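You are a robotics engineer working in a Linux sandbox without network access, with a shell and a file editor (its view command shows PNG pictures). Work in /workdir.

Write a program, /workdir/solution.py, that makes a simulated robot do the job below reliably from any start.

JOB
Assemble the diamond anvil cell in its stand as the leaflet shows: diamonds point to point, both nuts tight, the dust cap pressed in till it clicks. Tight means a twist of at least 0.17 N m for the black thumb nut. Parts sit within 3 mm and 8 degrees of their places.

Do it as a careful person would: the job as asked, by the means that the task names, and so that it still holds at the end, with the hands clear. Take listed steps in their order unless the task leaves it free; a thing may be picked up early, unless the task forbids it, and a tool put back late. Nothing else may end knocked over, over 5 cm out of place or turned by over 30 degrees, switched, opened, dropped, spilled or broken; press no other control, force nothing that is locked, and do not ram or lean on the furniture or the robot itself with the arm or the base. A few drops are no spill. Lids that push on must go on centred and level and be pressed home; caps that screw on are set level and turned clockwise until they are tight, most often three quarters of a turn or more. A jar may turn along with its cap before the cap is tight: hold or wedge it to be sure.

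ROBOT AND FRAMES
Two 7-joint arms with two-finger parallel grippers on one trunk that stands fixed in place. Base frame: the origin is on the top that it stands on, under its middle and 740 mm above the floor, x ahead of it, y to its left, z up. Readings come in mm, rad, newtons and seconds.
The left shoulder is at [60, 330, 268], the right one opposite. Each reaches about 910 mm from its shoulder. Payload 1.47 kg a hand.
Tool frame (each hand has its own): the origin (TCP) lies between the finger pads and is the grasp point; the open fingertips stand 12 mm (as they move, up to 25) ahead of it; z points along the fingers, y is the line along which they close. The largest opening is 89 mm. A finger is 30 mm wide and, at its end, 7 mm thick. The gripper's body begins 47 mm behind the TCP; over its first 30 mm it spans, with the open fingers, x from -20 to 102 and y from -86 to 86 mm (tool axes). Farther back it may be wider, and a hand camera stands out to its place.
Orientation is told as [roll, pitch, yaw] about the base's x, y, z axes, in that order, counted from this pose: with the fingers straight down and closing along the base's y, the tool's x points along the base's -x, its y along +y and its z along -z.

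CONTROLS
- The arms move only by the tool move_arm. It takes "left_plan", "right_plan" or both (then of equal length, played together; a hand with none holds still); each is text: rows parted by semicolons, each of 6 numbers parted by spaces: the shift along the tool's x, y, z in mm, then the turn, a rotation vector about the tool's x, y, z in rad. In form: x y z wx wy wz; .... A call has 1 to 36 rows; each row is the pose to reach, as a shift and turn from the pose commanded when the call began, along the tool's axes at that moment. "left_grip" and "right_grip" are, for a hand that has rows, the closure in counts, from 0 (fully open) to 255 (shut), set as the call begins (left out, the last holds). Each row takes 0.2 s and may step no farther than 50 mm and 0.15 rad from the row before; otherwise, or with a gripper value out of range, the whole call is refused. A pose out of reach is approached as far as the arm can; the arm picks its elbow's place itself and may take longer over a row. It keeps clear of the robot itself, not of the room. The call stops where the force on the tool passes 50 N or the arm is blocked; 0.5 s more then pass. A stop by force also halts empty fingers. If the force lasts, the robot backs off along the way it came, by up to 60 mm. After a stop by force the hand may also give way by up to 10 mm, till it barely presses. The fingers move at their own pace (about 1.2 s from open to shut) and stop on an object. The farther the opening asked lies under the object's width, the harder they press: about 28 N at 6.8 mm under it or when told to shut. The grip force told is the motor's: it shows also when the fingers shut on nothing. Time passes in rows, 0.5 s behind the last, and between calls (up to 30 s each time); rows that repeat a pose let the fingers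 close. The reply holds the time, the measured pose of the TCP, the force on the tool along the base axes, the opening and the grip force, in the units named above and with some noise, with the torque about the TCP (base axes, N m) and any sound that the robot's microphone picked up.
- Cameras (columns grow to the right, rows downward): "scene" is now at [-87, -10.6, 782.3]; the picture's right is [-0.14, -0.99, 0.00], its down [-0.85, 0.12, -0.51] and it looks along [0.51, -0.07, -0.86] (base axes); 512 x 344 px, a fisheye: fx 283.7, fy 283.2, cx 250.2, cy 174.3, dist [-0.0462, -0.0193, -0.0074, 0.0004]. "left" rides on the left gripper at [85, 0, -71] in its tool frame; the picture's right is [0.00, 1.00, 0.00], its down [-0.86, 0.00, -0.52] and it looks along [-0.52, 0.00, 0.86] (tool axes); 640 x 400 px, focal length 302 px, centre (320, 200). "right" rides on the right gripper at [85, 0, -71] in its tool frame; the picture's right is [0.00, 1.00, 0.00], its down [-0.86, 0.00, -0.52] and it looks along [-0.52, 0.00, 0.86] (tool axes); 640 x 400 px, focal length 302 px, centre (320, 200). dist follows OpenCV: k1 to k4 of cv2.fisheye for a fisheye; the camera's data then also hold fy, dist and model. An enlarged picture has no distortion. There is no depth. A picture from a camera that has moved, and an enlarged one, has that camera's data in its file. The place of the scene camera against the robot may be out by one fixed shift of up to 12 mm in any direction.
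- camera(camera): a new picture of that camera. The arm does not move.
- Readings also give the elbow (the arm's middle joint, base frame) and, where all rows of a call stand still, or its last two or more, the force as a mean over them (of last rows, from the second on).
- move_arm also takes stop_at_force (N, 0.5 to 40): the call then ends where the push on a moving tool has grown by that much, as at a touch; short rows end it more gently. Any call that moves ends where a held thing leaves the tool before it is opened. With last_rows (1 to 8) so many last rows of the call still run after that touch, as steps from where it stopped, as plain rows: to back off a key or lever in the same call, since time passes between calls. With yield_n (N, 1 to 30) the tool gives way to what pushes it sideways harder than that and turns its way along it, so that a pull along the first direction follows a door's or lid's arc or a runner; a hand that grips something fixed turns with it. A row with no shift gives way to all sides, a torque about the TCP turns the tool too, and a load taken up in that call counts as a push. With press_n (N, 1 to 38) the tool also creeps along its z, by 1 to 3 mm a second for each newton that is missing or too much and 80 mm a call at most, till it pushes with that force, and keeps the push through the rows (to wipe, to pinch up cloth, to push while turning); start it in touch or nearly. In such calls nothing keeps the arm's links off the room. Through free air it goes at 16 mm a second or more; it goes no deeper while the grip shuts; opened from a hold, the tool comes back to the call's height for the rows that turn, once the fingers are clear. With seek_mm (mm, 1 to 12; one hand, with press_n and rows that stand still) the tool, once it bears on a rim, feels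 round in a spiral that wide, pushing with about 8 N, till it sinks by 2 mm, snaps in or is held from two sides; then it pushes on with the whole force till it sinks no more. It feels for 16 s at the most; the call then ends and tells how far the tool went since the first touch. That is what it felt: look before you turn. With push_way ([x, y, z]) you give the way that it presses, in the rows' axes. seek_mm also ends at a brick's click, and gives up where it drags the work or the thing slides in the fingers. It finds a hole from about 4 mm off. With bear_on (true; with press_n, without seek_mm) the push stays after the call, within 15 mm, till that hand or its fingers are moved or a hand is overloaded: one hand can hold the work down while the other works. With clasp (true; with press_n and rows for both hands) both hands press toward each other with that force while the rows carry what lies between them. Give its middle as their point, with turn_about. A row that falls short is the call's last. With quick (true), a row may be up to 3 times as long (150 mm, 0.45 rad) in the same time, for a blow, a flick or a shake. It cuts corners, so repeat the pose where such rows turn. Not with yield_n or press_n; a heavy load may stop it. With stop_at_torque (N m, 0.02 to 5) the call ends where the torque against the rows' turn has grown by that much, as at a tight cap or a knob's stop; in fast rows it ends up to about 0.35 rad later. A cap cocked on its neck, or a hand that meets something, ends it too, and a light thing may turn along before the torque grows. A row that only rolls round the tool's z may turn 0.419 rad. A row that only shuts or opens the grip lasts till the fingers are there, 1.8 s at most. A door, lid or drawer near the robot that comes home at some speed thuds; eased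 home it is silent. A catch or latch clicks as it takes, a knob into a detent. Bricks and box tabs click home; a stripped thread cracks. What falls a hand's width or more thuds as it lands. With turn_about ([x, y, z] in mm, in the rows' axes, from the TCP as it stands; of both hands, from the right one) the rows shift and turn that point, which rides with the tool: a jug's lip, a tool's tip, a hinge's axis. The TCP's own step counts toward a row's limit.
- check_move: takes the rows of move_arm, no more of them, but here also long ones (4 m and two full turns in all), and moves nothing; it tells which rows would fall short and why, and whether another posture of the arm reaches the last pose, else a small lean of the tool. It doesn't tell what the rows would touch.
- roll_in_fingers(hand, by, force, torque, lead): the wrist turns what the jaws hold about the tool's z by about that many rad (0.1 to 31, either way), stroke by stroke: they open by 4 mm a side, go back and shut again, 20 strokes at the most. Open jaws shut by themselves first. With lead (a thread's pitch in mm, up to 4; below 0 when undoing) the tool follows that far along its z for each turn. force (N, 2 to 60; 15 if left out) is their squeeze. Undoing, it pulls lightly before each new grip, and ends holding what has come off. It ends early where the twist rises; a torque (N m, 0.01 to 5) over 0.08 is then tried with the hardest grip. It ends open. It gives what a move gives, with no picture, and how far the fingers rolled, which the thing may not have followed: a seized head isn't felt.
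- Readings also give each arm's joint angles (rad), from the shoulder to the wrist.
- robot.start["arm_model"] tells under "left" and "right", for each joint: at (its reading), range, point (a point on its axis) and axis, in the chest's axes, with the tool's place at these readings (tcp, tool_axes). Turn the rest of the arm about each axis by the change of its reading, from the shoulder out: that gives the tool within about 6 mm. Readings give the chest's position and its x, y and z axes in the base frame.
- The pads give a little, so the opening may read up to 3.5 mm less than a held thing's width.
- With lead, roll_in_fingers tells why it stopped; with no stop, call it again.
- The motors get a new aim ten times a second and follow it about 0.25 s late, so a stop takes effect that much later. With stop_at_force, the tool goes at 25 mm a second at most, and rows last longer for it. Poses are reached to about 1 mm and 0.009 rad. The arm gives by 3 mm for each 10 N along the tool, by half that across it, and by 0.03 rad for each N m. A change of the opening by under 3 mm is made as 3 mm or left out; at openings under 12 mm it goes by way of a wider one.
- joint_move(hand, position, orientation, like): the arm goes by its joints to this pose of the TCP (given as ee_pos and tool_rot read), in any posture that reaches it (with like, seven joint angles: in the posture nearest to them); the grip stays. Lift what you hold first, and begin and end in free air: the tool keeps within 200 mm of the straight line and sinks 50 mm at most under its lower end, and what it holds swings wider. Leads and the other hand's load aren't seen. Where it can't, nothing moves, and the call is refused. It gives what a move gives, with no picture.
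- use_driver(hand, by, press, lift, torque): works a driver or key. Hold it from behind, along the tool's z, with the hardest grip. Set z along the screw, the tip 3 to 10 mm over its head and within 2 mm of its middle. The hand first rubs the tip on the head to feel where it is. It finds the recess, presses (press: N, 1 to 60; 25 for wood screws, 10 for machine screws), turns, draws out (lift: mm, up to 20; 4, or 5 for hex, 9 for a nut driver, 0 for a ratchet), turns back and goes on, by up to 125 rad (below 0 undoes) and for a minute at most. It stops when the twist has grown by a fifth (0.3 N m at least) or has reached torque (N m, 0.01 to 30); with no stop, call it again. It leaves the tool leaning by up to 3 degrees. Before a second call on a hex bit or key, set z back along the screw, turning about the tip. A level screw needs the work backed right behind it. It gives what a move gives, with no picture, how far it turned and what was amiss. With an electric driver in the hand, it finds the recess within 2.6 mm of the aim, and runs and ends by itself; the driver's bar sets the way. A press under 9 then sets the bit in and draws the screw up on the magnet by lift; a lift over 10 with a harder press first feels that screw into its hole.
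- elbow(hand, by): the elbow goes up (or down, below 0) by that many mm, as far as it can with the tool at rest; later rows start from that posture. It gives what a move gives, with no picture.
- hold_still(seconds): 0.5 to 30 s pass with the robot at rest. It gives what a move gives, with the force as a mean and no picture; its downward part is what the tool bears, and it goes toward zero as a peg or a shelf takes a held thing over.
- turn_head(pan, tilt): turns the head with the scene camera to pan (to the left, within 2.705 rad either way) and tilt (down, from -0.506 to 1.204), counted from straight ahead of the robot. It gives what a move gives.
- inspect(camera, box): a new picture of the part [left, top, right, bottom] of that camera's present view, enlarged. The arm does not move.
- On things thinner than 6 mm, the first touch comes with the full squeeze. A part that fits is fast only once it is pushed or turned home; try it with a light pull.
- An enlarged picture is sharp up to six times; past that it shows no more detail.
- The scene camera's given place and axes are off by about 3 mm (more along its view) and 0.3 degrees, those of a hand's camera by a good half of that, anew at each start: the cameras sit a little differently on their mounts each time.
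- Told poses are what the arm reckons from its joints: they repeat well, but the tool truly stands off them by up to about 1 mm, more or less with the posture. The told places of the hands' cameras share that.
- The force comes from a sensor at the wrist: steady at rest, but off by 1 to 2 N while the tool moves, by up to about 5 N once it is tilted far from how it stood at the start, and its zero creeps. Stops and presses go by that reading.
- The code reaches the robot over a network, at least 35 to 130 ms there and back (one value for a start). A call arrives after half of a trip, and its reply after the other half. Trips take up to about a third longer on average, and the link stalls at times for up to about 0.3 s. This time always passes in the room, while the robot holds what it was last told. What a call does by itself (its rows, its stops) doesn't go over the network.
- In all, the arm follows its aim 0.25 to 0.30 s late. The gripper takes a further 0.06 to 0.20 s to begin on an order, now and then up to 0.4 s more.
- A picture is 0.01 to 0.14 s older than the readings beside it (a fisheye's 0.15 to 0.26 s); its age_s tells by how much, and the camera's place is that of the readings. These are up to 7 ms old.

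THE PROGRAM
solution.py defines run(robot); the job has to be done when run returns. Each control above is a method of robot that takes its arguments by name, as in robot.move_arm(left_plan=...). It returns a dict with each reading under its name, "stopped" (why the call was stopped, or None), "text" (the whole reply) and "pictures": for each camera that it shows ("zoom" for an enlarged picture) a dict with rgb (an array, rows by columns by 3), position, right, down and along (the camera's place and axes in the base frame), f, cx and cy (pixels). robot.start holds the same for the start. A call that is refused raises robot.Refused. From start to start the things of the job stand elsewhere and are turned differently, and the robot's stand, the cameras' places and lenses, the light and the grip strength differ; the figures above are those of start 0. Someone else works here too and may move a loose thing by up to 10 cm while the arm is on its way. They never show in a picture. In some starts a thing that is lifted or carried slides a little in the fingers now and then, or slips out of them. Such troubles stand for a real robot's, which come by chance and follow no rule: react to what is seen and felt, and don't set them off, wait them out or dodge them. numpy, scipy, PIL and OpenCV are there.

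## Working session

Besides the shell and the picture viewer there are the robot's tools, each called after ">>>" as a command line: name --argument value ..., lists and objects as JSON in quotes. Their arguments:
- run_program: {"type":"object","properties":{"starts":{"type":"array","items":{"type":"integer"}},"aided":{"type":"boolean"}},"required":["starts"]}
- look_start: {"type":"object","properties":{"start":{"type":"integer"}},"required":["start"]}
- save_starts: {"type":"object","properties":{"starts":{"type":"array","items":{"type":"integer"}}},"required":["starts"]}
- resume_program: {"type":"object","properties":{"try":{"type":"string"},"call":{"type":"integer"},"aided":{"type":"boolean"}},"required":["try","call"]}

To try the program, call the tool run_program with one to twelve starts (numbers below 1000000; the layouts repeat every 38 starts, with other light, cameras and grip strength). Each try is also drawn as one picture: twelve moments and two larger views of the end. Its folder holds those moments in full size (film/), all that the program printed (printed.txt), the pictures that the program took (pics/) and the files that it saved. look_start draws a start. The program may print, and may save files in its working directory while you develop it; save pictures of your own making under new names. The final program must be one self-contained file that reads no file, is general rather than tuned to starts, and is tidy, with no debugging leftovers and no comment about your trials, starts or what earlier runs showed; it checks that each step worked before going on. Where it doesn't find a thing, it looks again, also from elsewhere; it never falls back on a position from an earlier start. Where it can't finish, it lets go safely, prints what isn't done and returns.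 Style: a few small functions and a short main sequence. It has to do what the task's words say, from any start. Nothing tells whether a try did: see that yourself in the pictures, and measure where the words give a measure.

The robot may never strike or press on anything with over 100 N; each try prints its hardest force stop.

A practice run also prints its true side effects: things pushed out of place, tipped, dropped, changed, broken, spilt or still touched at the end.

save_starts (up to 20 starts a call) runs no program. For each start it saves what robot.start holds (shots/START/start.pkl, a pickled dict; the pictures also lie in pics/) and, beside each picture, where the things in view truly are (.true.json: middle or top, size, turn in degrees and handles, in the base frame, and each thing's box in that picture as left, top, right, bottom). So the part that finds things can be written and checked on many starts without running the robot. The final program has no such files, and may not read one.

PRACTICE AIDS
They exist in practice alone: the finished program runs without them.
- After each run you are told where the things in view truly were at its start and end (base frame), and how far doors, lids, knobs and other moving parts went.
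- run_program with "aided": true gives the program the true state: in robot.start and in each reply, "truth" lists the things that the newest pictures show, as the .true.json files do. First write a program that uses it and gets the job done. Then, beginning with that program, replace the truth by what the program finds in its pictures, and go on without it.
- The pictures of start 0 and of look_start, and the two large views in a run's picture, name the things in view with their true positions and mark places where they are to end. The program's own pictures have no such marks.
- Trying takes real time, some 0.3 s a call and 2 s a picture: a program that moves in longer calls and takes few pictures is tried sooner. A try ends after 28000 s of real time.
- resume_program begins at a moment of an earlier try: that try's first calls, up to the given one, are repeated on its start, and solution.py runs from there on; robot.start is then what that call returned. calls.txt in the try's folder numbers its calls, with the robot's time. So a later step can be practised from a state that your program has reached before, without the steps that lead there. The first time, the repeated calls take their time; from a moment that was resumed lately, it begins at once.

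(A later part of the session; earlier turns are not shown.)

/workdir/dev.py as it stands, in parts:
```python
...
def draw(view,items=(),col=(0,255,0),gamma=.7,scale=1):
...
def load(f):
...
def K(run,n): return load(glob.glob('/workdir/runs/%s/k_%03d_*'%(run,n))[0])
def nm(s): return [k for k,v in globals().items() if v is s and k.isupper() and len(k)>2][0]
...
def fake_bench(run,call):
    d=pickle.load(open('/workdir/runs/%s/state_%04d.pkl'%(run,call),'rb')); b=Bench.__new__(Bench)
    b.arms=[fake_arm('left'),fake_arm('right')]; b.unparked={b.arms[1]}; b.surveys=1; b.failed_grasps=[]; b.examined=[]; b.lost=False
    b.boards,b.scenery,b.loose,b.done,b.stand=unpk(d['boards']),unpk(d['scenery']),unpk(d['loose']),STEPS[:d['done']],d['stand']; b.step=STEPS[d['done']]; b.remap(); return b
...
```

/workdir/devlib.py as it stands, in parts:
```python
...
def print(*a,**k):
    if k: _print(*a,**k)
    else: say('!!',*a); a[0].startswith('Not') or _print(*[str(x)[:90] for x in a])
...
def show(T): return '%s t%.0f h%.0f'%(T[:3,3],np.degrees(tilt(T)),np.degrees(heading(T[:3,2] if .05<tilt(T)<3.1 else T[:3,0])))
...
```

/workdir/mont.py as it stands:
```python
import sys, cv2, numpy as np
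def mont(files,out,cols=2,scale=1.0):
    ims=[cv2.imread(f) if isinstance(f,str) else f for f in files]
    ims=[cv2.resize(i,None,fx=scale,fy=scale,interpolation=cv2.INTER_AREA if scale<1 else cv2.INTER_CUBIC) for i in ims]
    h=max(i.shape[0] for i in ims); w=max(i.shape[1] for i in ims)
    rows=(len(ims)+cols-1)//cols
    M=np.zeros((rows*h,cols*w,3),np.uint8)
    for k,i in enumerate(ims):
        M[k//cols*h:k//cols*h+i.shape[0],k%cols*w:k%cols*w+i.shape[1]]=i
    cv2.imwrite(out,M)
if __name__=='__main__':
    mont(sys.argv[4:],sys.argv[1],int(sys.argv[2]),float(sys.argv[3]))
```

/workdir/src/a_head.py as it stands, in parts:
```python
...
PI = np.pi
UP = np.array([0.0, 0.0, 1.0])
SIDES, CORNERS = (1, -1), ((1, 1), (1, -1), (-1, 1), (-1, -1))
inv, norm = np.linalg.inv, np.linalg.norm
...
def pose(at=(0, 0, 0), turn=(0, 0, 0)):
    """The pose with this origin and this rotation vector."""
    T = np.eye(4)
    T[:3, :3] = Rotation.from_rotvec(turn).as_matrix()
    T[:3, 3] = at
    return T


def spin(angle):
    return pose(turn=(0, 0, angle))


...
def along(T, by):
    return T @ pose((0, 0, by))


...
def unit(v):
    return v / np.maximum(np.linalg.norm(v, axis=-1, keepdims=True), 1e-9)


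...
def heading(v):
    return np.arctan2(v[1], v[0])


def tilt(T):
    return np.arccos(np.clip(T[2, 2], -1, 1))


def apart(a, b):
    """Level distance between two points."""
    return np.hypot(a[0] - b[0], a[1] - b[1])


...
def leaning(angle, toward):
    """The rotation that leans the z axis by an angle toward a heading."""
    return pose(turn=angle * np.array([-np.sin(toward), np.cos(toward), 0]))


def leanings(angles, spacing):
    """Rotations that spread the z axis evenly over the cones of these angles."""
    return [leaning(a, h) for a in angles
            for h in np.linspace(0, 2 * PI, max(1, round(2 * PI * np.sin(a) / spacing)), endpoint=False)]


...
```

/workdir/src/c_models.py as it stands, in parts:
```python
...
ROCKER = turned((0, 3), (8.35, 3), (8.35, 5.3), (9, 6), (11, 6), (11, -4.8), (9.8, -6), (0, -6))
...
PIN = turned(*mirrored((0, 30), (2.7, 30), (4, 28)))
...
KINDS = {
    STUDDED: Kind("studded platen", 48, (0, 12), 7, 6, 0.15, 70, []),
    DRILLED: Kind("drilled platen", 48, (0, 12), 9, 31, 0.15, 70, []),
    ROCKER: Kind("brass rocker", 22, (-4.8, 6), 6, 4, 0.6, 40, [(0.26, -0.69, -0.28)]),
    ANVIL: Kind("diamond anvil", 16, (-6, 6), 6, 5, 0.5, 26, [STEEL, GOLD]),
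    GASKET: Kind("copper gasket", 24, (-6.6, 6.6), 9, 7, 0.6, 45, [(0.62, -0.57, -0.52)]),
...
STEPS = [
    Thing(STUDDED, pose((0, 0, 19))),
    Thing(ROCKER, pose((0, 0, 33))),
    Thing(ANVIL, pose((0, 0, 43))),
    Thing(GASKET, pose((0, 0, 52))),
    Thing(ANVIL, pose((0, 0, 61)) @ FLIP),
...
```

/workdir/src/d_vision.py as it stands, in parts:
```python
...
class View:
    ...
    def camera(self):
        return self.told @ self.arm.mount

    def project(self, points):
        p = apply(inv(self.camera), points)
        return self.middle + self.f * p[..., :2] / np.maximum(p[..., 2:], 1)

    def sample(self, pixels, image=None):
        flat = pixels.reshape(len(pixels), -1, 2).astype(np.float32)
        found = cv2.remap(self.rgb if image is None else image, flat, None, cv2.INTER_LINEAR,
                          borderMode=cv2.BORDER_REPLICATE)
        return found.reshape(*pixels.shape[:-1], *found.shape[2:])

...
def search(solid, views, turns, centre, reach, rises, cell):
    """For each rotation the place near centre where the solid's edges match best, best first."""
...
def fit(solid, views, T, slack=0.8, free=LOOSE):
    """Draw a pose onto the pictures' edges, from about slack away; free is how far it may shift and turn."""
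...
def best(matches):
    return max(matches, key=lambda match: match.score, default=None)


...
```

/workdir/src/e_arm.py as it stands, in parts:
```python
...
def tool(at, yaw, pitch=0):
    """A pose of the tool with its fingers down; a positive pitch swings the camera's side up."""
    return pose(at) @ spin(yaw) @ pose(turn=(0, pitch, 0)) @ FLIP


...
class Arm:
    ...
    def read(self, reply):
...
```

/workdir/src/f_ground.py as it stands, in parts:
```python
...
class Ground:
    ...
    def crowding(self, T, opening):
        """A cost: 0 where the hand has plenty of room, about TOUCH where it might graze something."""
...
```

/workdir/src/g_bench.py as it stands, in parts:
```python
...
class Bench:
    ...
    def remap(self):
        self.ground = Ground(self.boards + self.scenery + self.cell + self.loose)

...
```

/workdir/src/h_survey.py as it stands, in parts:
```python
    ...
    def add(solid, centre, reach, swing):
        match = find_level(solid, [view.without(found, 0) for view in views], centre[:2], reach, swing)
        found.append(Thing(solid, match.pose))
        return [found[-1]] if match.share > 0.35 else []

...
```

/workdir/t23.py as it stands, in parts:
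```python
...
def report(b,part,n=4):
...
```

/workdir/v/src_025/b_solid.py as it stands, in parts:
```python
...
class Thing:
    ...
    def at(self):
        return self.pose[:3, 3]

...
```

View /workdir/v/a.png

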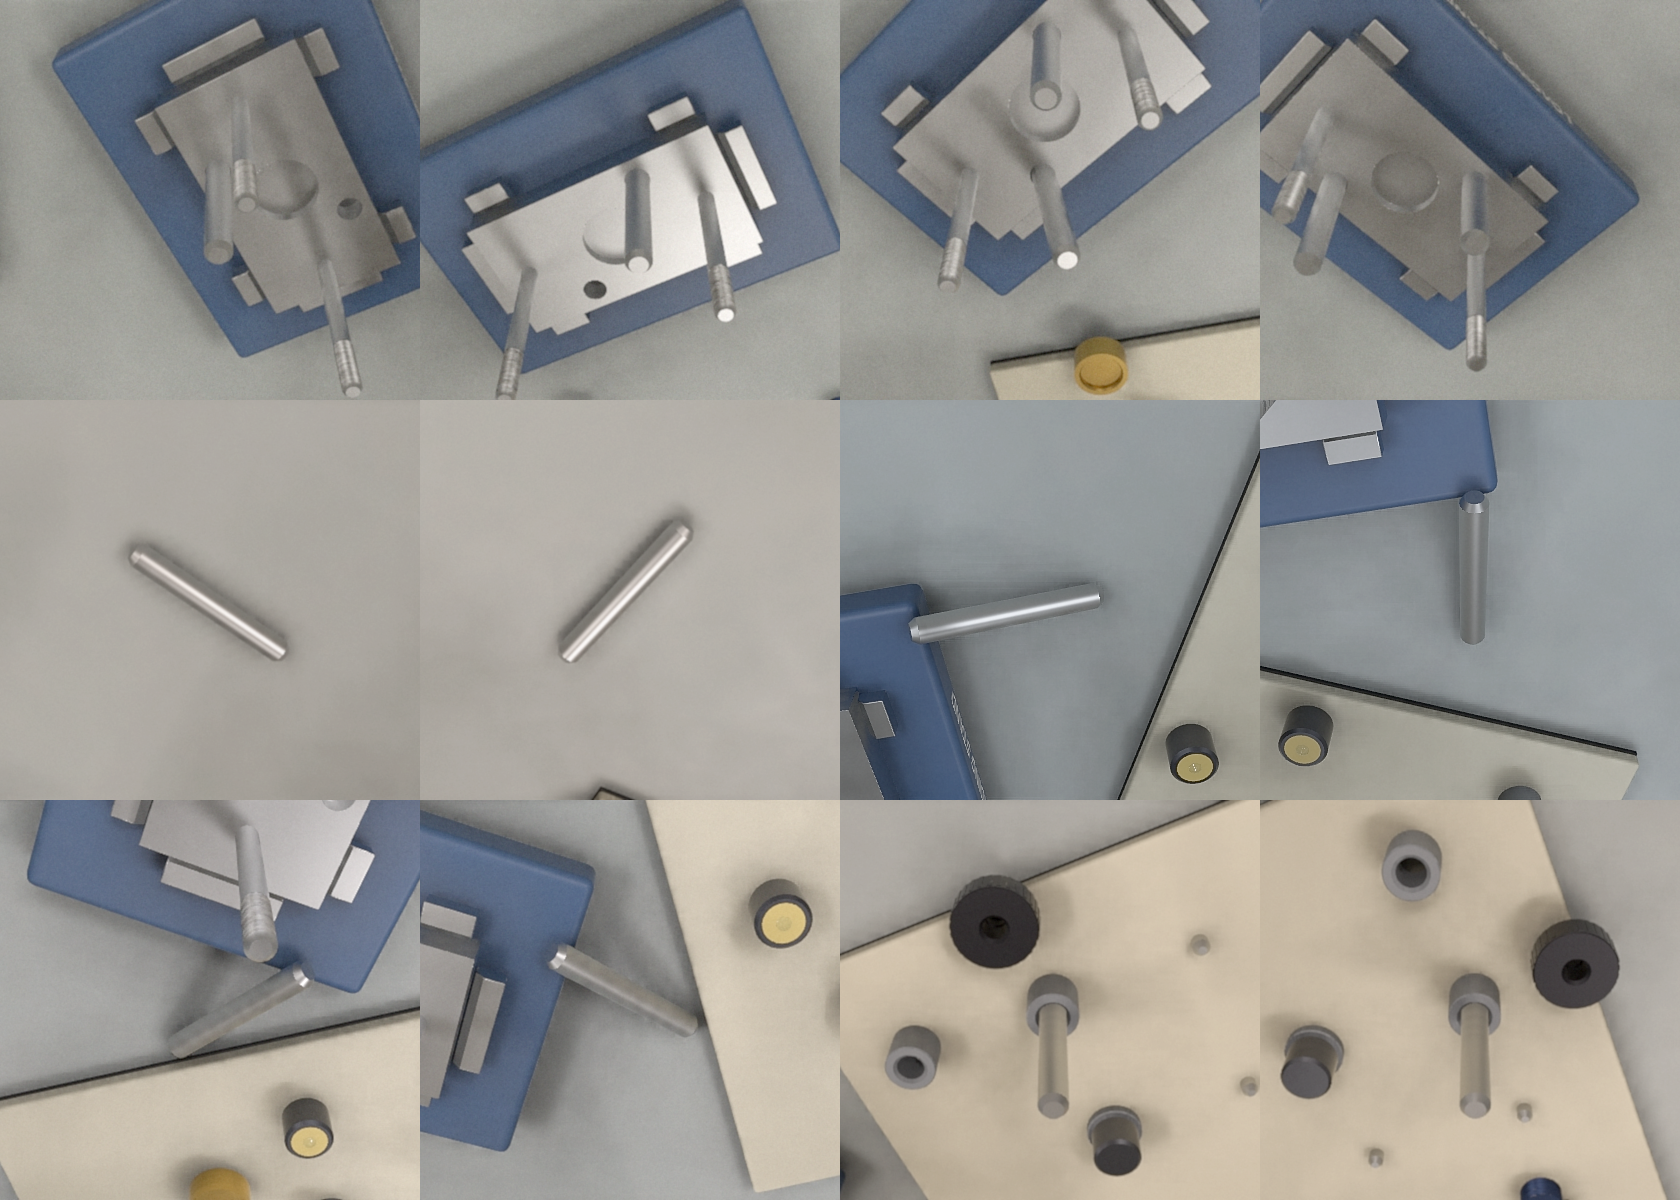

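```bash
cd /workdir && export OMP_NUM_THREADS=1 OPENBLAS_NUM_THREADS=1 && cat > t32.py <<'E'
from dev import *
ims=[];P={}
for a in '6:30 6:41 16:26 16:42 2:42 2:53 2:81 5:34 5:49 6:26 6:37 6:50'.split():
    s,n=a.split(':'); d=K('028_start'+s,int(n)); V=d['views']
    t=min([t for t in d['truth'] if t['name']=='guide pin'],key=lambda t:apart(t['centre'],d['point']))
    tl=np.radians(min(t['tilt'],180-t['tilt']))
    c=search(PIN,V,leanings([tl],0.03),np.array(t['centre']),1,[0],0.5)
    m=best(fit(PIN,V,T,0.5,(.5,.5,.2,.01,.01,.05)) for T in c[:3]); m2=fit(PIN,V,m.pose,1)
    print(a,t['tilt'],'%.0f/%.2f'%m[2:],m.pose[:3,3]-t['centre'],'free %.0f/%.2f'%m2[2:],m2.pose[:3,3]-t['centre'])
    P[a]=m.pose
    for v in V:
        c=v.project(m.pose[:3,3]).astype(int)*2; im=np.pad(draw(v,[(PIN,m.pose)],scale=2),((200,200),(200,200),(0,0))); ims.append(im[c[1]:c[1]+400,c[0]:c[0]+400])
mont(ims[:16],'v/a.png',4,1)
E
python3 t32.py
```

```text
6:30 180 71/0.81 [-0.39  0.42  0.29] free 71/0.81 [-0.38  0.42  0.34]
6:41 8 47/0.68 [-0.33  0.29  0.19] free 47/0.68 [-0.32  0.31  0.24]
16:26 90 120/0.84 [-0.34  1.54 -0.11] free 119/0.83 [-0.34  1.55 -0.1 ]
16:42 90 122/0.85 [-0.72  1.23 -0.46] free 123/0.85 [-0.71  1.29 -0.47]
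2:42 70 124/0.89 [-0.37 -0.23 -0.38] free 125/0.89 [-0.37 -0.22 -0.39]
2:53 70 78/0.68 [-0.27 -0.29 -0.17] free 76/0.68 [-0.28 -0.28 -0.2 ]
2:81 90 99/0.75 [ 0.13  1.35 -0.01] free 95/0.73 [0.14 1.37 0.03]
5:34 113 83/0.72 [-1.01  0.25 -0.25] free 82/0.71 [-1.05  0.23 -0.29]
5:49 113 96/0.77 [-0.96  0.29 -0.27] free 96/0.78 [-0.98  0.27 -0.29]
6:26 116 89/0.73 [0.14 0.75 0.2 ] free 87/0.73 [0.13 0.73 0.21]
6:37 70 30/0.47 [ 0.78  1.46 -0.32] free 33/0.49 [ 0.69  1.44 -0.61]
6:50 8 49/0.69 [-0.52  0.55  0.23] free 52/0.70 [-0.55  0.62  0.27]
```

View /workdir/v/a.png

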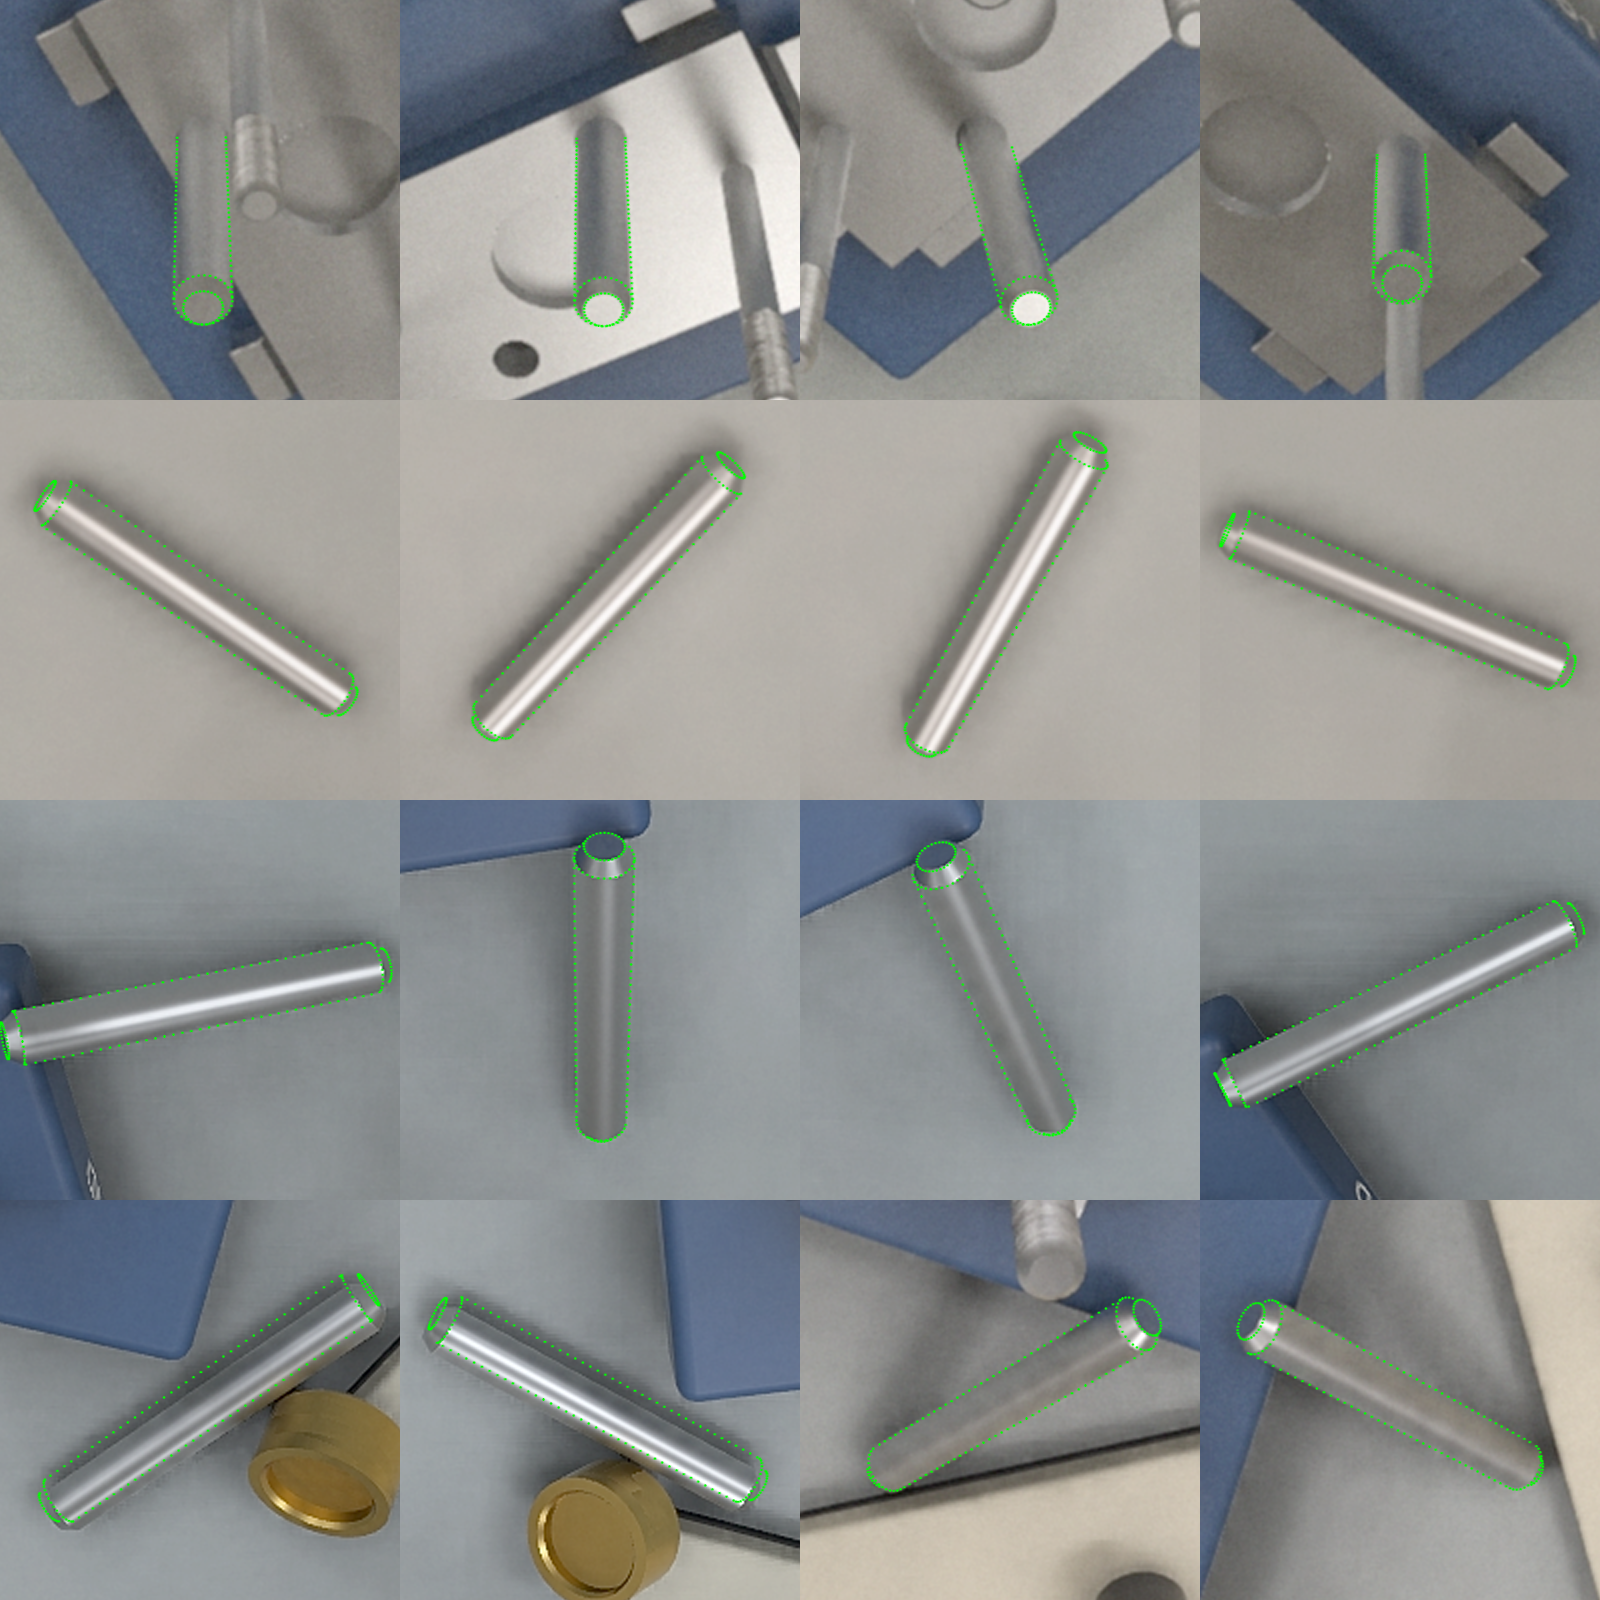

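```bash
cd /workdir && export OMP_NUM_THREADS=1 OPENBLAS_NUM_THREADS=1 && cat > t33.py <<'E'
from dev import *
from multiprocessing import Pool
def find_pin(views,centre,reach):
    t0=time.time()
    turns=leanings(np.linspace(0,PI/2,13),0.12)
    found=search(PIN,views,turns,centre,reach,np.arange(-9,10,1.5),1)
    t1=time.time()
    m=best(fit(PIN,views,T,1) for T in found[:8]); log=[m.score]
    for offs in ([(x,y,0) for x in np.arange(-4,5,2) for y in np.arange(-4,5,2)],[(0,0,z) for z in np.arange(-9,10,1.5)],[(x,y,0) for x in (-1.2,0,1.2) for y in (-1.2,0,1.2)]):
        m=best([m,*(fit(PIN,views,m.pose@pose(d),0.7) for d in offs)]); log.append(m.score)
    return m,np.round(log),t1-t0,time.time()-t1
def job(a):
    s,n=a.split(':'); d=K('028_start'+s,int(n)); V=d['views']
    t=min([t for t in d['truth'] if t['name']=='guide pin'],key=lambda t:apart(t['centre'],d['point']),default=dict(centre=[0,0,0],tilt=0))
    m,log,t1,t2=find_pin(V,d['point']+(3*UP if d['expected'] is None else 0),15)
    return '%s t%d %.0f/%.2f err %s %s %.1f %.1f'%(a,t['tilt'],*m[2:],(m.pose[:3,3]-t['centre']).round(1),log,t1,t2)
POS='6:30 6:41 6:43 6:50 6:54 6:61 16:26 16:42 16:56 16:84 2:42 2:53 2:64 2:75 2:81 5:34 5:49 5:60 5:73 6:26 6:37'
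NEG='2:28 2:29 2:30 2:49 2:60 2:71 2:52 2:55 2:66'
with Pool(2) as p:
    for r in p.imap(job,(POS+' '+NEG).split()): print(r)
E
python3 t33.py
```

```text
6:30 t180 71/0.81 err [-0.4  0.4  0.3] [71. 71. 71. 71.] 0.3 1.4
6:41 t8 19/0.43 err [ 14.5  -3.9 -12. ] [15. 16. 17. 19.] 0.3 1.8
6:43 t8 45/0.66 err [-0.7  0.8  0.5] [45. 45. 45. 45.] 0.3 1.8
6:50 t8 51/0.70 err [-0.6  0.7  0.3] [50. 51. 51. 51.] 0.3 1.8
6:54 t8 52/0.71 err [-0.4  0.5  0.1] [52. 52. 52. 52.] 0.3 1.8
6:61 t8 48/0.68 err [-0.2  0.   0.5] [39. 39. 39. 48.] 0.3 1.8
16:26 t90 42/0.52 err [ 1.1  2.4 -1.6] [38. 38. 38. 42.] 0.3 0.9
16:42 t90 61/0.59 err [-1.1  2.2 -5.3] [49. 58. 61. 61.] 0.3 0.9
16:56 t90 121/0.84 err [-0.4  1.7  0.1] [ 50. 121. 121. 121.] 0.3 1.0
16:84 t90 62/0.60 err [ 0.   2.9 -2.7] [62. 62. 62. 62.] 0.3 1.1
2:42 t70 74/0.67 err [-2.8  0.3 -4.3] [39. 54. 74. 74.] 0.4 2.5
2:53 t70 44/0.57 err [-1.4  1.8 -4.5] [13. 29. 40. 44.] 0.4 2.4
2:64 t70 101/0.79 err [-0.2 -0.3 -0.1] [ 15.  99. 101. 101.] 0.4 2.3
2:75 t70 68/0.65 err [-3.   0.4 -4.4] [42. 54. 62. 68.] 0.3 2.2
2:81 t90 110/0.79 err [-1.9  1.   2. ] [ 81. 110. 110. 110.] 0.3 1.9
5:34 t113 25/0.45 err [ 14.5 -17.1  -0.7] [ 3. 19. 25. 25.] 0.3 2.3
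5:49 t113 14/0.42 err [ -3.5 -14.8  -6.8] [ 3.  6. 12. 14.] 0.3 2.3
5:60 t113 12/0.40 err [  4.6 -12.9  -3.1] [11. 12. 12. 12.] 0.3 2.3
5:73 t113 41/0.54 err [ 1.5  1.  -0.1] [26. 35. 35. 41.] 0.3 2.3
6:26 t116 94/0.76 err [0.1 1.9 2.6] [64. 67. 94. 94.] 0.3 1.9
6:37 t70 48/0.56 err [-3.   3.2 -5.3] [38. 48. 48. 48.] 0.3 2.4
2:28 t0 46/0.54 err [-60.9  48.   -2.5] [41. 41. 46. 46.] 0.3 1.6
2:29 t0 37/0.51 err [-48.1  -5.5 -16.4] [29. 29. 37. 37.] 0.3 1.6
2:30 t0 58/0.59 err [-56.9  50.8 -18.9] [50. 50. 55. 58.] 0.3 1.5
2:49 t0 45/0.54 err [ -8.3 169.3 -42.5] [45. 45. 45. 45.] 0.3 1.0
2:60 t0 64/0.84 err [-17.3 132.6 -47.2] [40. 45. 55. 64.] 0.3 1.0
2:71 t0 73/0.65 err [205.2 133.1  13. ] [50. 54. 61. 73.] 0.3 1.0
2:52 t0 40/0.53 err [-10.6 -51.4  -7.7] [37. 40. 40. 40.] 0.3 1.8
2:55 t0 40/0.52 err [ -6.3  10.3 -21. ] [35. 35. 35. 40.] 0.3 1.6
2:66 t0 32/0.65 err [ -1.1 -42.9 -28.5] [27. 28. 30. 32.] 0.3 1.6
```

```bash
cd /workdir && W=200 ./lg 028_start5 '== step 3 ANVIL call 1168' | head -42 | grep -v "'sf': 40" | sed -E 's/\| .*//'; python3 - <<'E'
import pickle,glob
for s,name in ((5,'diamond anvil'),(16,'brass rocker'),(7,'studded platen'),(6,'brass rocker'),(5,'copper gasket ring')):
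  last=set(); print(s,name)
  for f in sorted(glob.glob('/workdir/runs/028_start%d/k_*.pkl'%s)):
    d=pickle.load(open(f,'rb'))
    for t in d['truth']:
      if t['name']==name and d['tag']!='held' and d['tag']!='stand':
        k=tuple(round(v/6) for v in t['centre'])
        if k not in last: print('  ',f.split('/')[-1][:5],t['centre'],t['tilt'],end=''); last.add(k)
  print()
E
```

```text
== step 3 ANVIL call 1168 t 1908.6 real 2066 cpu 303
 examine k135 [ 293.1 -256.1 15.2] -> ANVIL [ 293. -256.2 15.5] t0 h-0 err [-1. 0.8 0.5] true t0 
 take_hold right cost 1.2 [ 288.3 -258.1 41. ] lean [0. 0.] yaw -158 hold phi 0 at [ 5. 0. 25.5] w16 direct True 1s
 #1177 {'sf': 5} [288.6, -257.8, 41.2] F [0.6, -0.1, -0.7] w 22.1 
 insert right cost 1.2 [ 321.2 -129.6 68.6] lean [-0.1 0. ] yaw -113 0s
 DROP at [ 299. -206. 119.]
!! diamond anvil: the right arm dropped
look round k136
 examine k137 [ 323.5 -126.2 47. ] -> None 
 examine k138 [ 334 -280 14] -> ANVIL [ 334.4 -281.8 16.3] t90 h-25 err [-0.7 0.8 0.3] true t90 
== step 3 ANVIL call 1210 t 1971.6 real 2142 cpu 316
 examine k139 [ 334.4 -281.8 16.3] -> ANVIL [ 334.3 -281.6 15.1] t90 h-25 err [-0.8 0.9 -0.9] true t90 
 take_hold right cost 29.3 [ 324.3 -277. 38.6] lean [0. 0.] yaw 155 hold phi 90 at [11. 0. 23.5] w16 direct False 2s
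 #1219 {'sf': 5} [325.3, -277.0, 39.0] F [0.4, -0.9, -0.3] w 22.1 
 set_down right cost 18.3 [ 391.9 -197.8 33.1] lean [-4.8 1.3] yaw -105 1s
 #1223  [358.9, -237.8, 71.0] F [0.7, -0.3, -1.0] w 0.0 {'stopped in row 9 (right hand): the held thing left the tool'}
!! diamond anvil: the right arm stopped in row 9 (right hand): the held thing left the tool
look round k140
 examine k141 [ 323.6 -126.1 47. ] -> None 
 examine k142 [ 350 -260 14] -> None 
 examine k143 [ 346 -308 14] -> None 
 examine k144 [ 264 -206 7] -> None 
 examine k145 [ 302 -110 25] -> None 
 examine k146 [ 230 -396 14] -> None 
== step 3 ANVIL call 1274 t 2096.0 real 2295 cpu 358
 examine k147 [ 290.6 -304. 19. ] -> ANVIL [ 290.5 -304. 18.9] t180 h180 err [-0.5 1. -0.1] true t180 
 take_hold right cost 27.4 [ 305.7 -302.5 40.2] lean [-1.5 14.9] yaw -174 hold phi 165 at [-9.3 0. 24.5] w16 direct False 3s
 #1283 {'sf': 5} [306.2, -302.9, 40.3] F [1.1, 0.1, -0.7] w 22.4 
 set_down right cost 22.1 [307.7 42.2 37.1] lean [-30. -52.] yaw 150 1s
 #1293 {'sf': 4} [307.4, 42.4, 41.7] F [0.0, 0.3, -1.1] w 15.6 
 #1294 {'sf': 3} [307.4, 42.5, 37.3] F [-0.1, 0.0, -0.3] w 15.6 {'touch'}
== step 3 ANVIL call 1296 t 2140.3 real 2347 cpu 364
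 examine k148 [321.7 34.3 16.5] -> ANVIL [319.3 35.2 16.3] t90 h-30 err [-0.8 0.8 0.3] true t90 
 take_hold right cost 10.6 [333.3 27.3 37.6] lean [ 7.4 13. ] yaw 150 hold phi 75 at [-10. 0. 24.8] w16 direct False 3s
 #1308 {'sf': 5} [333.6, 27.0, 37.4] F [0.6, 0.3, -0.7] w 21.8 
 set_down right cost 2.1 [322.6 45.5 37. ] lean [-42.4 -42.4] yaw 135 2s
 #1315 {'sf': 4} [323.2, 45.6, 42.3] F [-0.2, 0.2, -1.1] w 15.6 
 #1316 {'sf': 3} [322.4, 45.3, 37.5] F [-0.3, 0.4, -0.5] w 15.6 {'touch'}
5 diamond anvil
   k_001 [294.0, -257.0, 16.0] 0   k_001 [291.0, -305.0, 18.0] 180   k_136 [336.0, -283.0, 16.0] 90   k_140 [352.0, -260.0, 30.0] 77   k_148 [321.0, 34.0, 16.0] 90   k_149 [334.0, 36.0, 16.0] 0   k_152 [324.0, -125.0, 44.0] 0
16 brass rocker
   k_001 [202.0, -261.0, 14.0] 0   k_096 [228.0, -260.0, 14.0] 0
7 studded platen
   k_001 [381.0, 83.0, 46.0] 0   k_016 [335.0, 48.0, 38.0] 0   k_020 [333.0, 36.0, 38.0] 0   k_041 [335.0, -44.0, 57.0] 0   k_048 [336.0, -45.0, 57.0] 0
6 brass rocker
   k_001 [287.0, -170.0, 14.0] 0   k_085 [285.0, -163.0, 11.0] 38   k_104 [342.0, -116.0, 6.0] 0   k_107 [275.0, -49.0, 33.0] 0
5 copper gasket ring
   k_001 [300.0, -343.0, 15.0] 0   k_154 [314.0, -205.0, 26.0] 0   k_188 [323.0, -126.0, 52.0] 0
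```

```bash
cd /workdir && export OMP_NUM_THREADS=1 OPENBLAS_NUM_THREADS=1; W=150 ./lg 028_start16 '== step 2 ROCKER call 770' | head -30 | sed -E 's/\| .*//'; cat t23.py;  W=190 ./lg 028_start7 '== step 0 STUDDED call 124' | head -36
```

```text
== step 2 ROCKER call 770 t 1295.0 real 1341 cpu 152
 examine k96 [ 228.5 -259.8 14.5] -> ROCKER [ 228.1 -259.6 14.2] t0 h-149 err [0.1 0.4 0.2] true t0 
 take_hold right cost 6.2 [ 239. -254.7 39.7] lean [0. 0.] yaw -156 hold phi 0 at [-12. 0. 25.5] w22 direct True 6s
 #779 {'sf': 5} [238.8, -254.8, 39.5] F [0.8, -1.0, -0.7] w 27.6 
 #781 {'sf': 40} [238.9, -254.6, 64.2] F [1.3, -0.7, -1.0] w 22.0 
 insert right cost 1.3 [334.3 -39.2 58.3] lean [-0.1 -0. ] yaw -68 0s
 DROP at [ 345.5 -100. 140.7]
!! brass rocker: the right arm dropped
look round k97
 examine k98 [338.9 -50. 37. ] -> None 
 examine k99 [172 -68 7] -> None 
 examine k100 [ 342 -144 7] -> None 
 examine k101 [ 357.1 -185.5 12. ] -> None 
 examine k102 [ 354. -233.4 12. ] -> None 
 examine k103 [ 204 -232 14] -> PIN [ 200.5 -226.1 8.4] t82 h-91 
 examine k104 [ 340 -140 7] -> ROCKER [ 339.2 -138.1 6.2] t180 h-180 
== step 2 ROCKER call 845 t 1421.5 real 1485 cpu 178
 examine k105 [ 339.2 -138.1 6.2] -> ROCKER [ 339.1 -138.2 6.2] t180 h180 
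!! brass rocker: there is no room for the hand
look round k106
 examine k107 [338.6 -50. 37. ] -> None 
 examine k108 [174 -60 7] -> None 
 examine k109 [166 -92 7] -> None 
 examine k110 [206 110 15] -> None 
 examine k111 [ 200 -278 14] -> None 
 examine k112 [454 188 7] -> None 
== step 2 ROCKER call 906 t 1552.3 real 1637 cpu 214
!! brass rocker: it is not in sight
look round k113
 examine k114 [338.4 -50.1 37. ] -> None 
from dev import *
b=fake_bench('025_start8',659); part=b.loose.pop(); b.remap()
bare=Ground([])
def report(b,part,n=4):
  arms=b.nearest_arms(part.at); byhold={}
  for o in grasps(b,part,PITCHES):
    h=o.detail[0]; k=(round(180-np.degrees(tilt(h.pose))),round(h.width),*np.round(inv(h.pose)[[0,2],3],1).tolist(), round(float(h.pose[0,2]),1))
    if o.cost<byhold.get(k,(99,))[0]: byhold[k]=(o.cost,o)
  for k,(c,o) in sorted(byhold.items(),key=lambda x:x[1][0])[:n]:
    h=o.detail[0]
    d=min([x.cost for x in seatings(b,arms[:1],h)],default=99)
    r=min([(c+bare.crowding(T,h.width),c) for c,T in restings(part.solid,h)],default=(99,0))
    print('  ',k,'tot %.1f hold %.1f crowd %.1f strain %.1f direct %.1f rest %.1f %.1f'%(c,h.cost,b.ground.crowding(o.pose,h.width+SPARE),o.arm.strain(o.pose),d,*r),o.arm.margins(o.pose))
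if __name__=='__main__':
  for h in (0,90,180,270):
    print(h); report(b,Thing(CAP,pose((420,-250,9))@spin(np.radians(h))@pose(turn=(0,PI/2,0))))
== step 0 STUDDED call 124 t 244.1 real 305 cpu 67
 examine k15 [380.7 83.3 8.3] -> STUDDED [380.7 83.1 8.5] t0 h167 err [-0.3 0.1 0.5] true t0 | STUDDED:419/0.82 STUDDED:419/0.82
 take_hold left cost -0.5 [380.7 83.1 36.8] lean [ 0.1 -0. ] yaw 167 hold phi 0 at [ 0. 0. 28.3] w48 direct True 0s
 #135 {'sf': 5} [381.0, 82.9, 36.8] F [0.0, -0.1, 0.2] w 54.0 
 #137 {'sf': 40} [381.5, 83.0, 62.3] F [-0.1, -0.2, -3.9] w 48.0 
 insert left cost -0.2 [335.3 -43.9 47.4] lean [0.1 0.1] yaw 164 0s
 DROP at [307.1 -20.2 66.5]
!! studded platen: the left arm dropped
look round k16
 examine k17 [335.4 -43.7 23. ] -> None | STUDDED:-90/0.24x STUDDED:-131/0.21x
 examine k18 [335. 47.5 4. ] -> STUDDED [334.4 48.3 0.6] t0 h168 err [-0.6 0.3 0.6] true t0 | STUDDED:418/0.80 DRILLED:254/0.73
== step 0 STUDDED call 167 t 322.3 real 391 cpu 73
 examine k19 [334.4 48.3 0.6] -> STUDDED [334.6 48.2 0.4] t0 h168 err [-0.4 0.2 0.4] true t0 | STUDDED:411/0.80 STUDDED:411/0.80
 take_hold left cost 2.5 [334.6 48.2 31.7] lean [ 0.1 -0. ] yaw 168 hold phi 0 at [ 0. 0. 31.3] w48 direct True 0s
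 #176 {'sf': 5} [334.4, 48.0, 33.2] F [-0.2, -0.1, 0.5] w 53.5 {'touch'}
!! studded platen: the fingers did not close on it
look round k20
 examine k21 [335.5 -43.6 23. ] -> None | STUDDED:-136/0.20x STUDDED:-130/0.21x
 examine k22 [294 50 7] -> None | STUDDED:-115/0.23x DRILLED:-35/0.29x
 examine k23 [372 26 7] -> None | STUDDED:-78/0.26x DRILLED:6/0.36x
 examine k24 [392 76 14] -> None | STUDDED:-155/0.16x DRILLED:-78/0.22x
 examine k25 [277.5 187.5 0. ] -> None | STUDDED:16/0.39x DRILLED:100/0.71x
 examine k26 [327.5 57.5 0. ] -> DRILLED [333.3 36.5 0.5] t0 h167 err [ 61.3 -122.5 -7.5] true t0 | STUDDED:67/0.42x DRILLED:227/0.70
== step 0 STUDDED call 229 t 425.1 real 495 cpu 86
!! studded platen: it is not in sight
look round k27
 examine k28 [335.7 -43.7 23. ] -> None | STUDDED:-153/0.18x STUDDED:-135/0.21x
 examine k29 [278 46 7] -> None | STUDDED:-75/0.27x DRILLED:-60/0.23x
 examine k30 [295. -67.5 0. ] -> None | STUDDED:-123/0.21x DRILLED:5/0.36x
 examine k31 [352.5 -85. 0. ] -> None | STUDDED:-0/0.35x DRILLED:64/0.65x
 examine k32 [270. 147.5 0. ] -> None | STUDDED:103/0.47x DRILLED:291/0.79
== step 0 STUDDED call 277 t 507.9 real 582 cpu 102
!! studded platen: it is not in sight
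look round k33
 examine k34 [335.5 -43.6 23. ] -> None | STUDDED:-128/0.19x STUDDED:-128/0.21x
 examine k35 [275. 185. 0.] -> None | STUDDED:-35/0.26x DRILLED:110/0.90x
```

```bash
cd /workdir && export OMP_NUM_THREADS=1 OPENBLAS_NUM_THREADS=1; cat > t34.py <<'E'
from t23 import *
b=fake_bench('028_start16',845); b.done=[STEPS[0],STEPS[5]]; b.step=STEPS[1]
part=[p for p in b.loose if p.solid is ROCKER][0]; b.loose.remove(part); b.remap()
print([(nm(p.solid),p.at.round()) for p in b.loose if apart(p.at,part.at)<100],show(b.stand))
report(b,part,6)
for y in range(0,180,15):
    T=tool(part.at+24.5*UP,np.radians(y)); print(y,'%.1f %.1f'%(b.ground.crowding(T,28),b.ground.crowding(T@spin(PI),28)),end='; ')
d=K('028_start16',98); e=K('028_start16',105)
mont([draw(v,[],gamma=.7)[:,110:530] for v in K('028_start16',100)['views']+e['views']],'v/a.png',4,.8)
E
python3 t34.py
```

```text
[('ANVIL', array([ 246., -165.,   15.]))] [338.87 -50.02   0.02] [  0.    -0.   -68.29]
   (180, 22, -12.0, 25.5, -0.0) tot 58.0 hold 1.2 crowd 27.3 strain 0.6 direct 99.0 rest 20.0 19.9 [4.67 0.86 4.68 3.68 9.44]
   (180, 22, -9.0, 25.5, -0.0) tot 58.4 hold 1.0 crowd 27.3 strain 0.6 direct 99.0 rest 20.4 19.9 [3.77 0.85 4.65 3.63 9.49]
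   (165, 22, -5.3, 24.5, -0.3) tot 58.9 hold 0.4 crowd 31.5 strain -0.1 direct 99.0 rest 18.2 18.2 [7.22 1.52 4.88 4.4  8.71]
   (165, 22, -9.3, 23.5, -0.3) tot 59.0 hold 0.5 crowd 31.5 strain -0.1 direct 99.0 rest 18.2 18.2 [6.72 1.2  4.86 4.01 9.11]
   (165, 22, -9.3, 22.5, -0.3) tot 59.1 hold 0.5 crowd 31.5 strain -0.1 direct 99.0 rest 18.2 18.2 [6.73 1.19 4.86 4.01 9.11]
   (165, 22, -5.3, 23.5, -0.3) tot 59.1 hold 0.3 crowd 31.5 strain -0.1 direct 99.0 rest 18.5 18.2 [7.23 1.51 4.88 4.4  8.72]
0 inf inf; 15 inf inf; 30 inf inf; 45 inf inf; 60 inf inf; 75 inf inf; 90 inf inf; 105 inf inf; 120 inf inf; 135 inf inf; 150 inf inf; 165 inf inf; 
```

View /workdir/v/a.png

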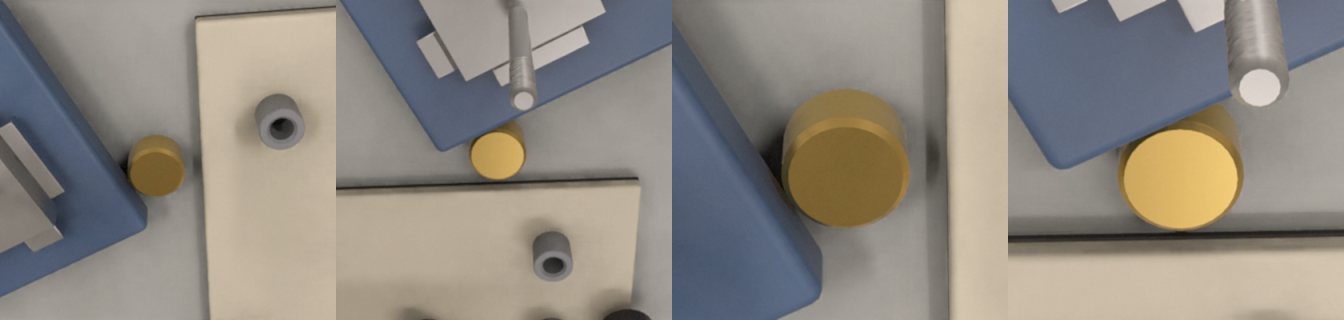

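```bash
cd /workdir && export OMP_NUM_THREADS=1 OPENBLAS_NUM_THREADS=1; cp -r src v/src_028; cat > pinf.py <<'E'
def strips(view, centre, width, count=3):
    """The ends, as pixels, of the plainest straight strips of this width near a point."""
    scale, found = view.f / norm(centre - view.camera[:3, 3]), []
    length, across, half = np.arange(-55, 56), np.arange(-28, 28, 0.25), round(2 * width)
    for angle in np.arange(0, PI, 0.025):
        ahead, aside = scale * spin(angle)[:2, :2]
        pixels = view.project(centre) + length[:, None, None] * ahead + across[:, None] * aside
        slope = norm(ndimage.gaussian_filter(np.log(view.sample(pixels) + 15), (2.5, 1.3, 0), (0, 1, 0)), axis=-1)
        crest = slope >= ndimage.maximum_filter1d(slope, 5)
        edges = ndimage.maximum_filter1d(crest * slope ** 2 / (slope ** 2 + 0.012 ** 2), 3)
        gain = np.cumsum(np.sqrt(edges[:, :-2 * half] * edges[:, 2 * half:]) - 0.25, 0)
        runs = gain - np.minimum.accumulate(gain)
        last, column = np.unravel_index(runs.argmax(), runs.shape)
        found.append((runs.max(), pixels[[gain[:last + 1, column].argmin(), last], column + half]))
    scores = np.array([score for score, _ in found])
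    scores *= scores >= ndimage.maximum_filter1d(scores, 9, mode="wrap")
    return [found[k][1] for k in np.argsort(-scores)[:count]]


def rod(views, ends):
    """The pose of a rod from its ends in two views. They count for less along a strip than across it."""
    rows = []
    for view, pixels in zip(views, ends):
        rays = unit(np.c_[(pixels - view.middle) / view.f, (1, 1)] @ view.camera[:3, :3].T)
        side = unit(np.cross(*rays))
        rows += [[np.r_[n, n @ view.camera[:3, 3]] for n in normals] for normals in ((side, side), 0.1 * np.cross(side, rays))]
    a, b = (np.linalg.lstsq(r[:, :3], r[:, 3], rcond=None)[0] for r in np.swapaxes(rows, 0, 1))
    return pose((a + b) / 2) @ leaning(np.arccos(unit(a - b)[2]), heading(a - b))


def find_fallen_pin(views, centre):
    first, second = (strips(view, centre, KINDS[PIN].width) for view in views)
    rough = best(fit(PIN, views, rod(views, (a, b[::way])), 1) for a, b, way in product(first, second, SIDES))
    return best(fit(PIN, views, along(rough.pose, slide), 0.7) for slide in np.arange(-15, 16, 1.5))
E
cat > t33.py <<'E'
from dev import *
from multiprocessing import Pool
exec(open('pinf.py').read())
def job(a):
    s,n=a.split(':'); d=K('028_start'+s,int(n)); V=d['views']; t0=time.time()
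    t=min([t for t in d['truth'] if t['name']=='guide pin'],key=lambda t:apart(t['centre'],d['point']),default=dict(centre=[0,0,0],tilt=0))
    m=find_fallen_pin(V,d['point'])
    return '%s t%d %.0f/%.2f err %s t%.0f %.1fs'%(a,t['tilt'],*m[2:],(m.pose[:3,3]-t['centre']).round(1),np.degrees(tilt(m.pose)),time.time()-t0)
POS='6:30 6:41 6:43 6:50 6:54 6:61 16:26 16:42 16:56 16:84 2:42 2:53 2:64 2:75 2:81 5:34 5:49 5:60 5:73 6:26 6:37'
NEG='2:28 2:29 2:30 2:49 2:60 2:71 2:52 2:55 2:66'
with Pool(2) as p:
    for r in p.imap(job,(POS+' '+NEG).split()): print(r)
E
python3 t33.py
```

```text
6:30 t180 71/0.81 err [-0.4  0.4  0.3] t0 1.6s
6:41 t8 19/0.43 err [ 22.9  -3.5 -16.7] t97 1.8s
6:43 t8 37/0.50 err [21.3  8.8  2.1] t90 1.8s
6:50 t8 22/0.53 err [  2.8 -12.8 -23.9] t10 1.7s
6:54 t8 28/0.57 err [  3.   -9.3 -18.3] t9 1.7s
6:61 t8 28/0.69 err [ 15.6   4.1 -33.8] t95 1.6s
16:26 t90 107/0.78 err [ 0.2  0.6 -2.5] t90 1.2s
16:42 t90 105/0.78 err [-0.4  0.4 -3. ] t90 1.2s
16:56 t90 103/0.77 err [ 0.1  0.2 -2.2] t90 1.2s
16:84 t90 106/0.78 err [-0.2  1.  -2.1] t90 1.2s
2:42 t70 69/0.65 err [-2.6  0.4 -3.9] t69 2.0s
2:53 t70 96/0.76 err [0.1 1.  1.8] t111 2.0s
2:64 t70 101/0.78 err [-0.2 -0.3 -0.1] t110 2.0s
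2:75 t70 54/0.59 err [-4.   1.1 -5.5] t65 2.0s
2:81 t90 85/0.71 err [-0.3  0.4 -2.3] t110 1.8s
5:34 t113 83/0.72 err [-1.1  0.2 -0.3] t113 2.1s
5:49 t113 96/0.78 err [-1.   0.3 -0.3] t68 2.2s
5:60 t113 101/0.80 err [-0.9  0.2 -0.3] t67 2.2s
5:73 t113 50/0.58 err [-0.1  3.5  6.1] t66 2.2s
6:26 t116 93/0.75 err [0.1 1.8 2.3] t64 1.9s
6:37 t70 57/0.59 err [ 4.9 -0.5  5.6] t110 2.3s
2:28 t0 28/0.46 err [-57.8  51.7 -22.6] t87 1.6s
2:29 t0 0/0.00 err [-78.8 -11.2 -61.4] t33 1.5s
2:30 t0 60/0.60 err [-67.3  47.2 -18.8] t90 1.6s
2:49 t0 87/0.71 err [ -9.9 162.2 -42. ] t90 1.2s
2:60 t0 57/0.73 err [-10.  157.2 -44.6] t90 1.3s
2:71 t0 86/0.71 err [202.9 120.2  10.4] t91 1.3s
2:52 t0 39/0.52 err [-13.4 -52.4  -9.4] t90 1.9s
2:55 t0 45/0.54 err [-19.9   5.4 -21.4] t88 1.7s
2:66 t0 -2/0.30 err [ 36.9 -56.4 -75.6] t31 1.7s
```

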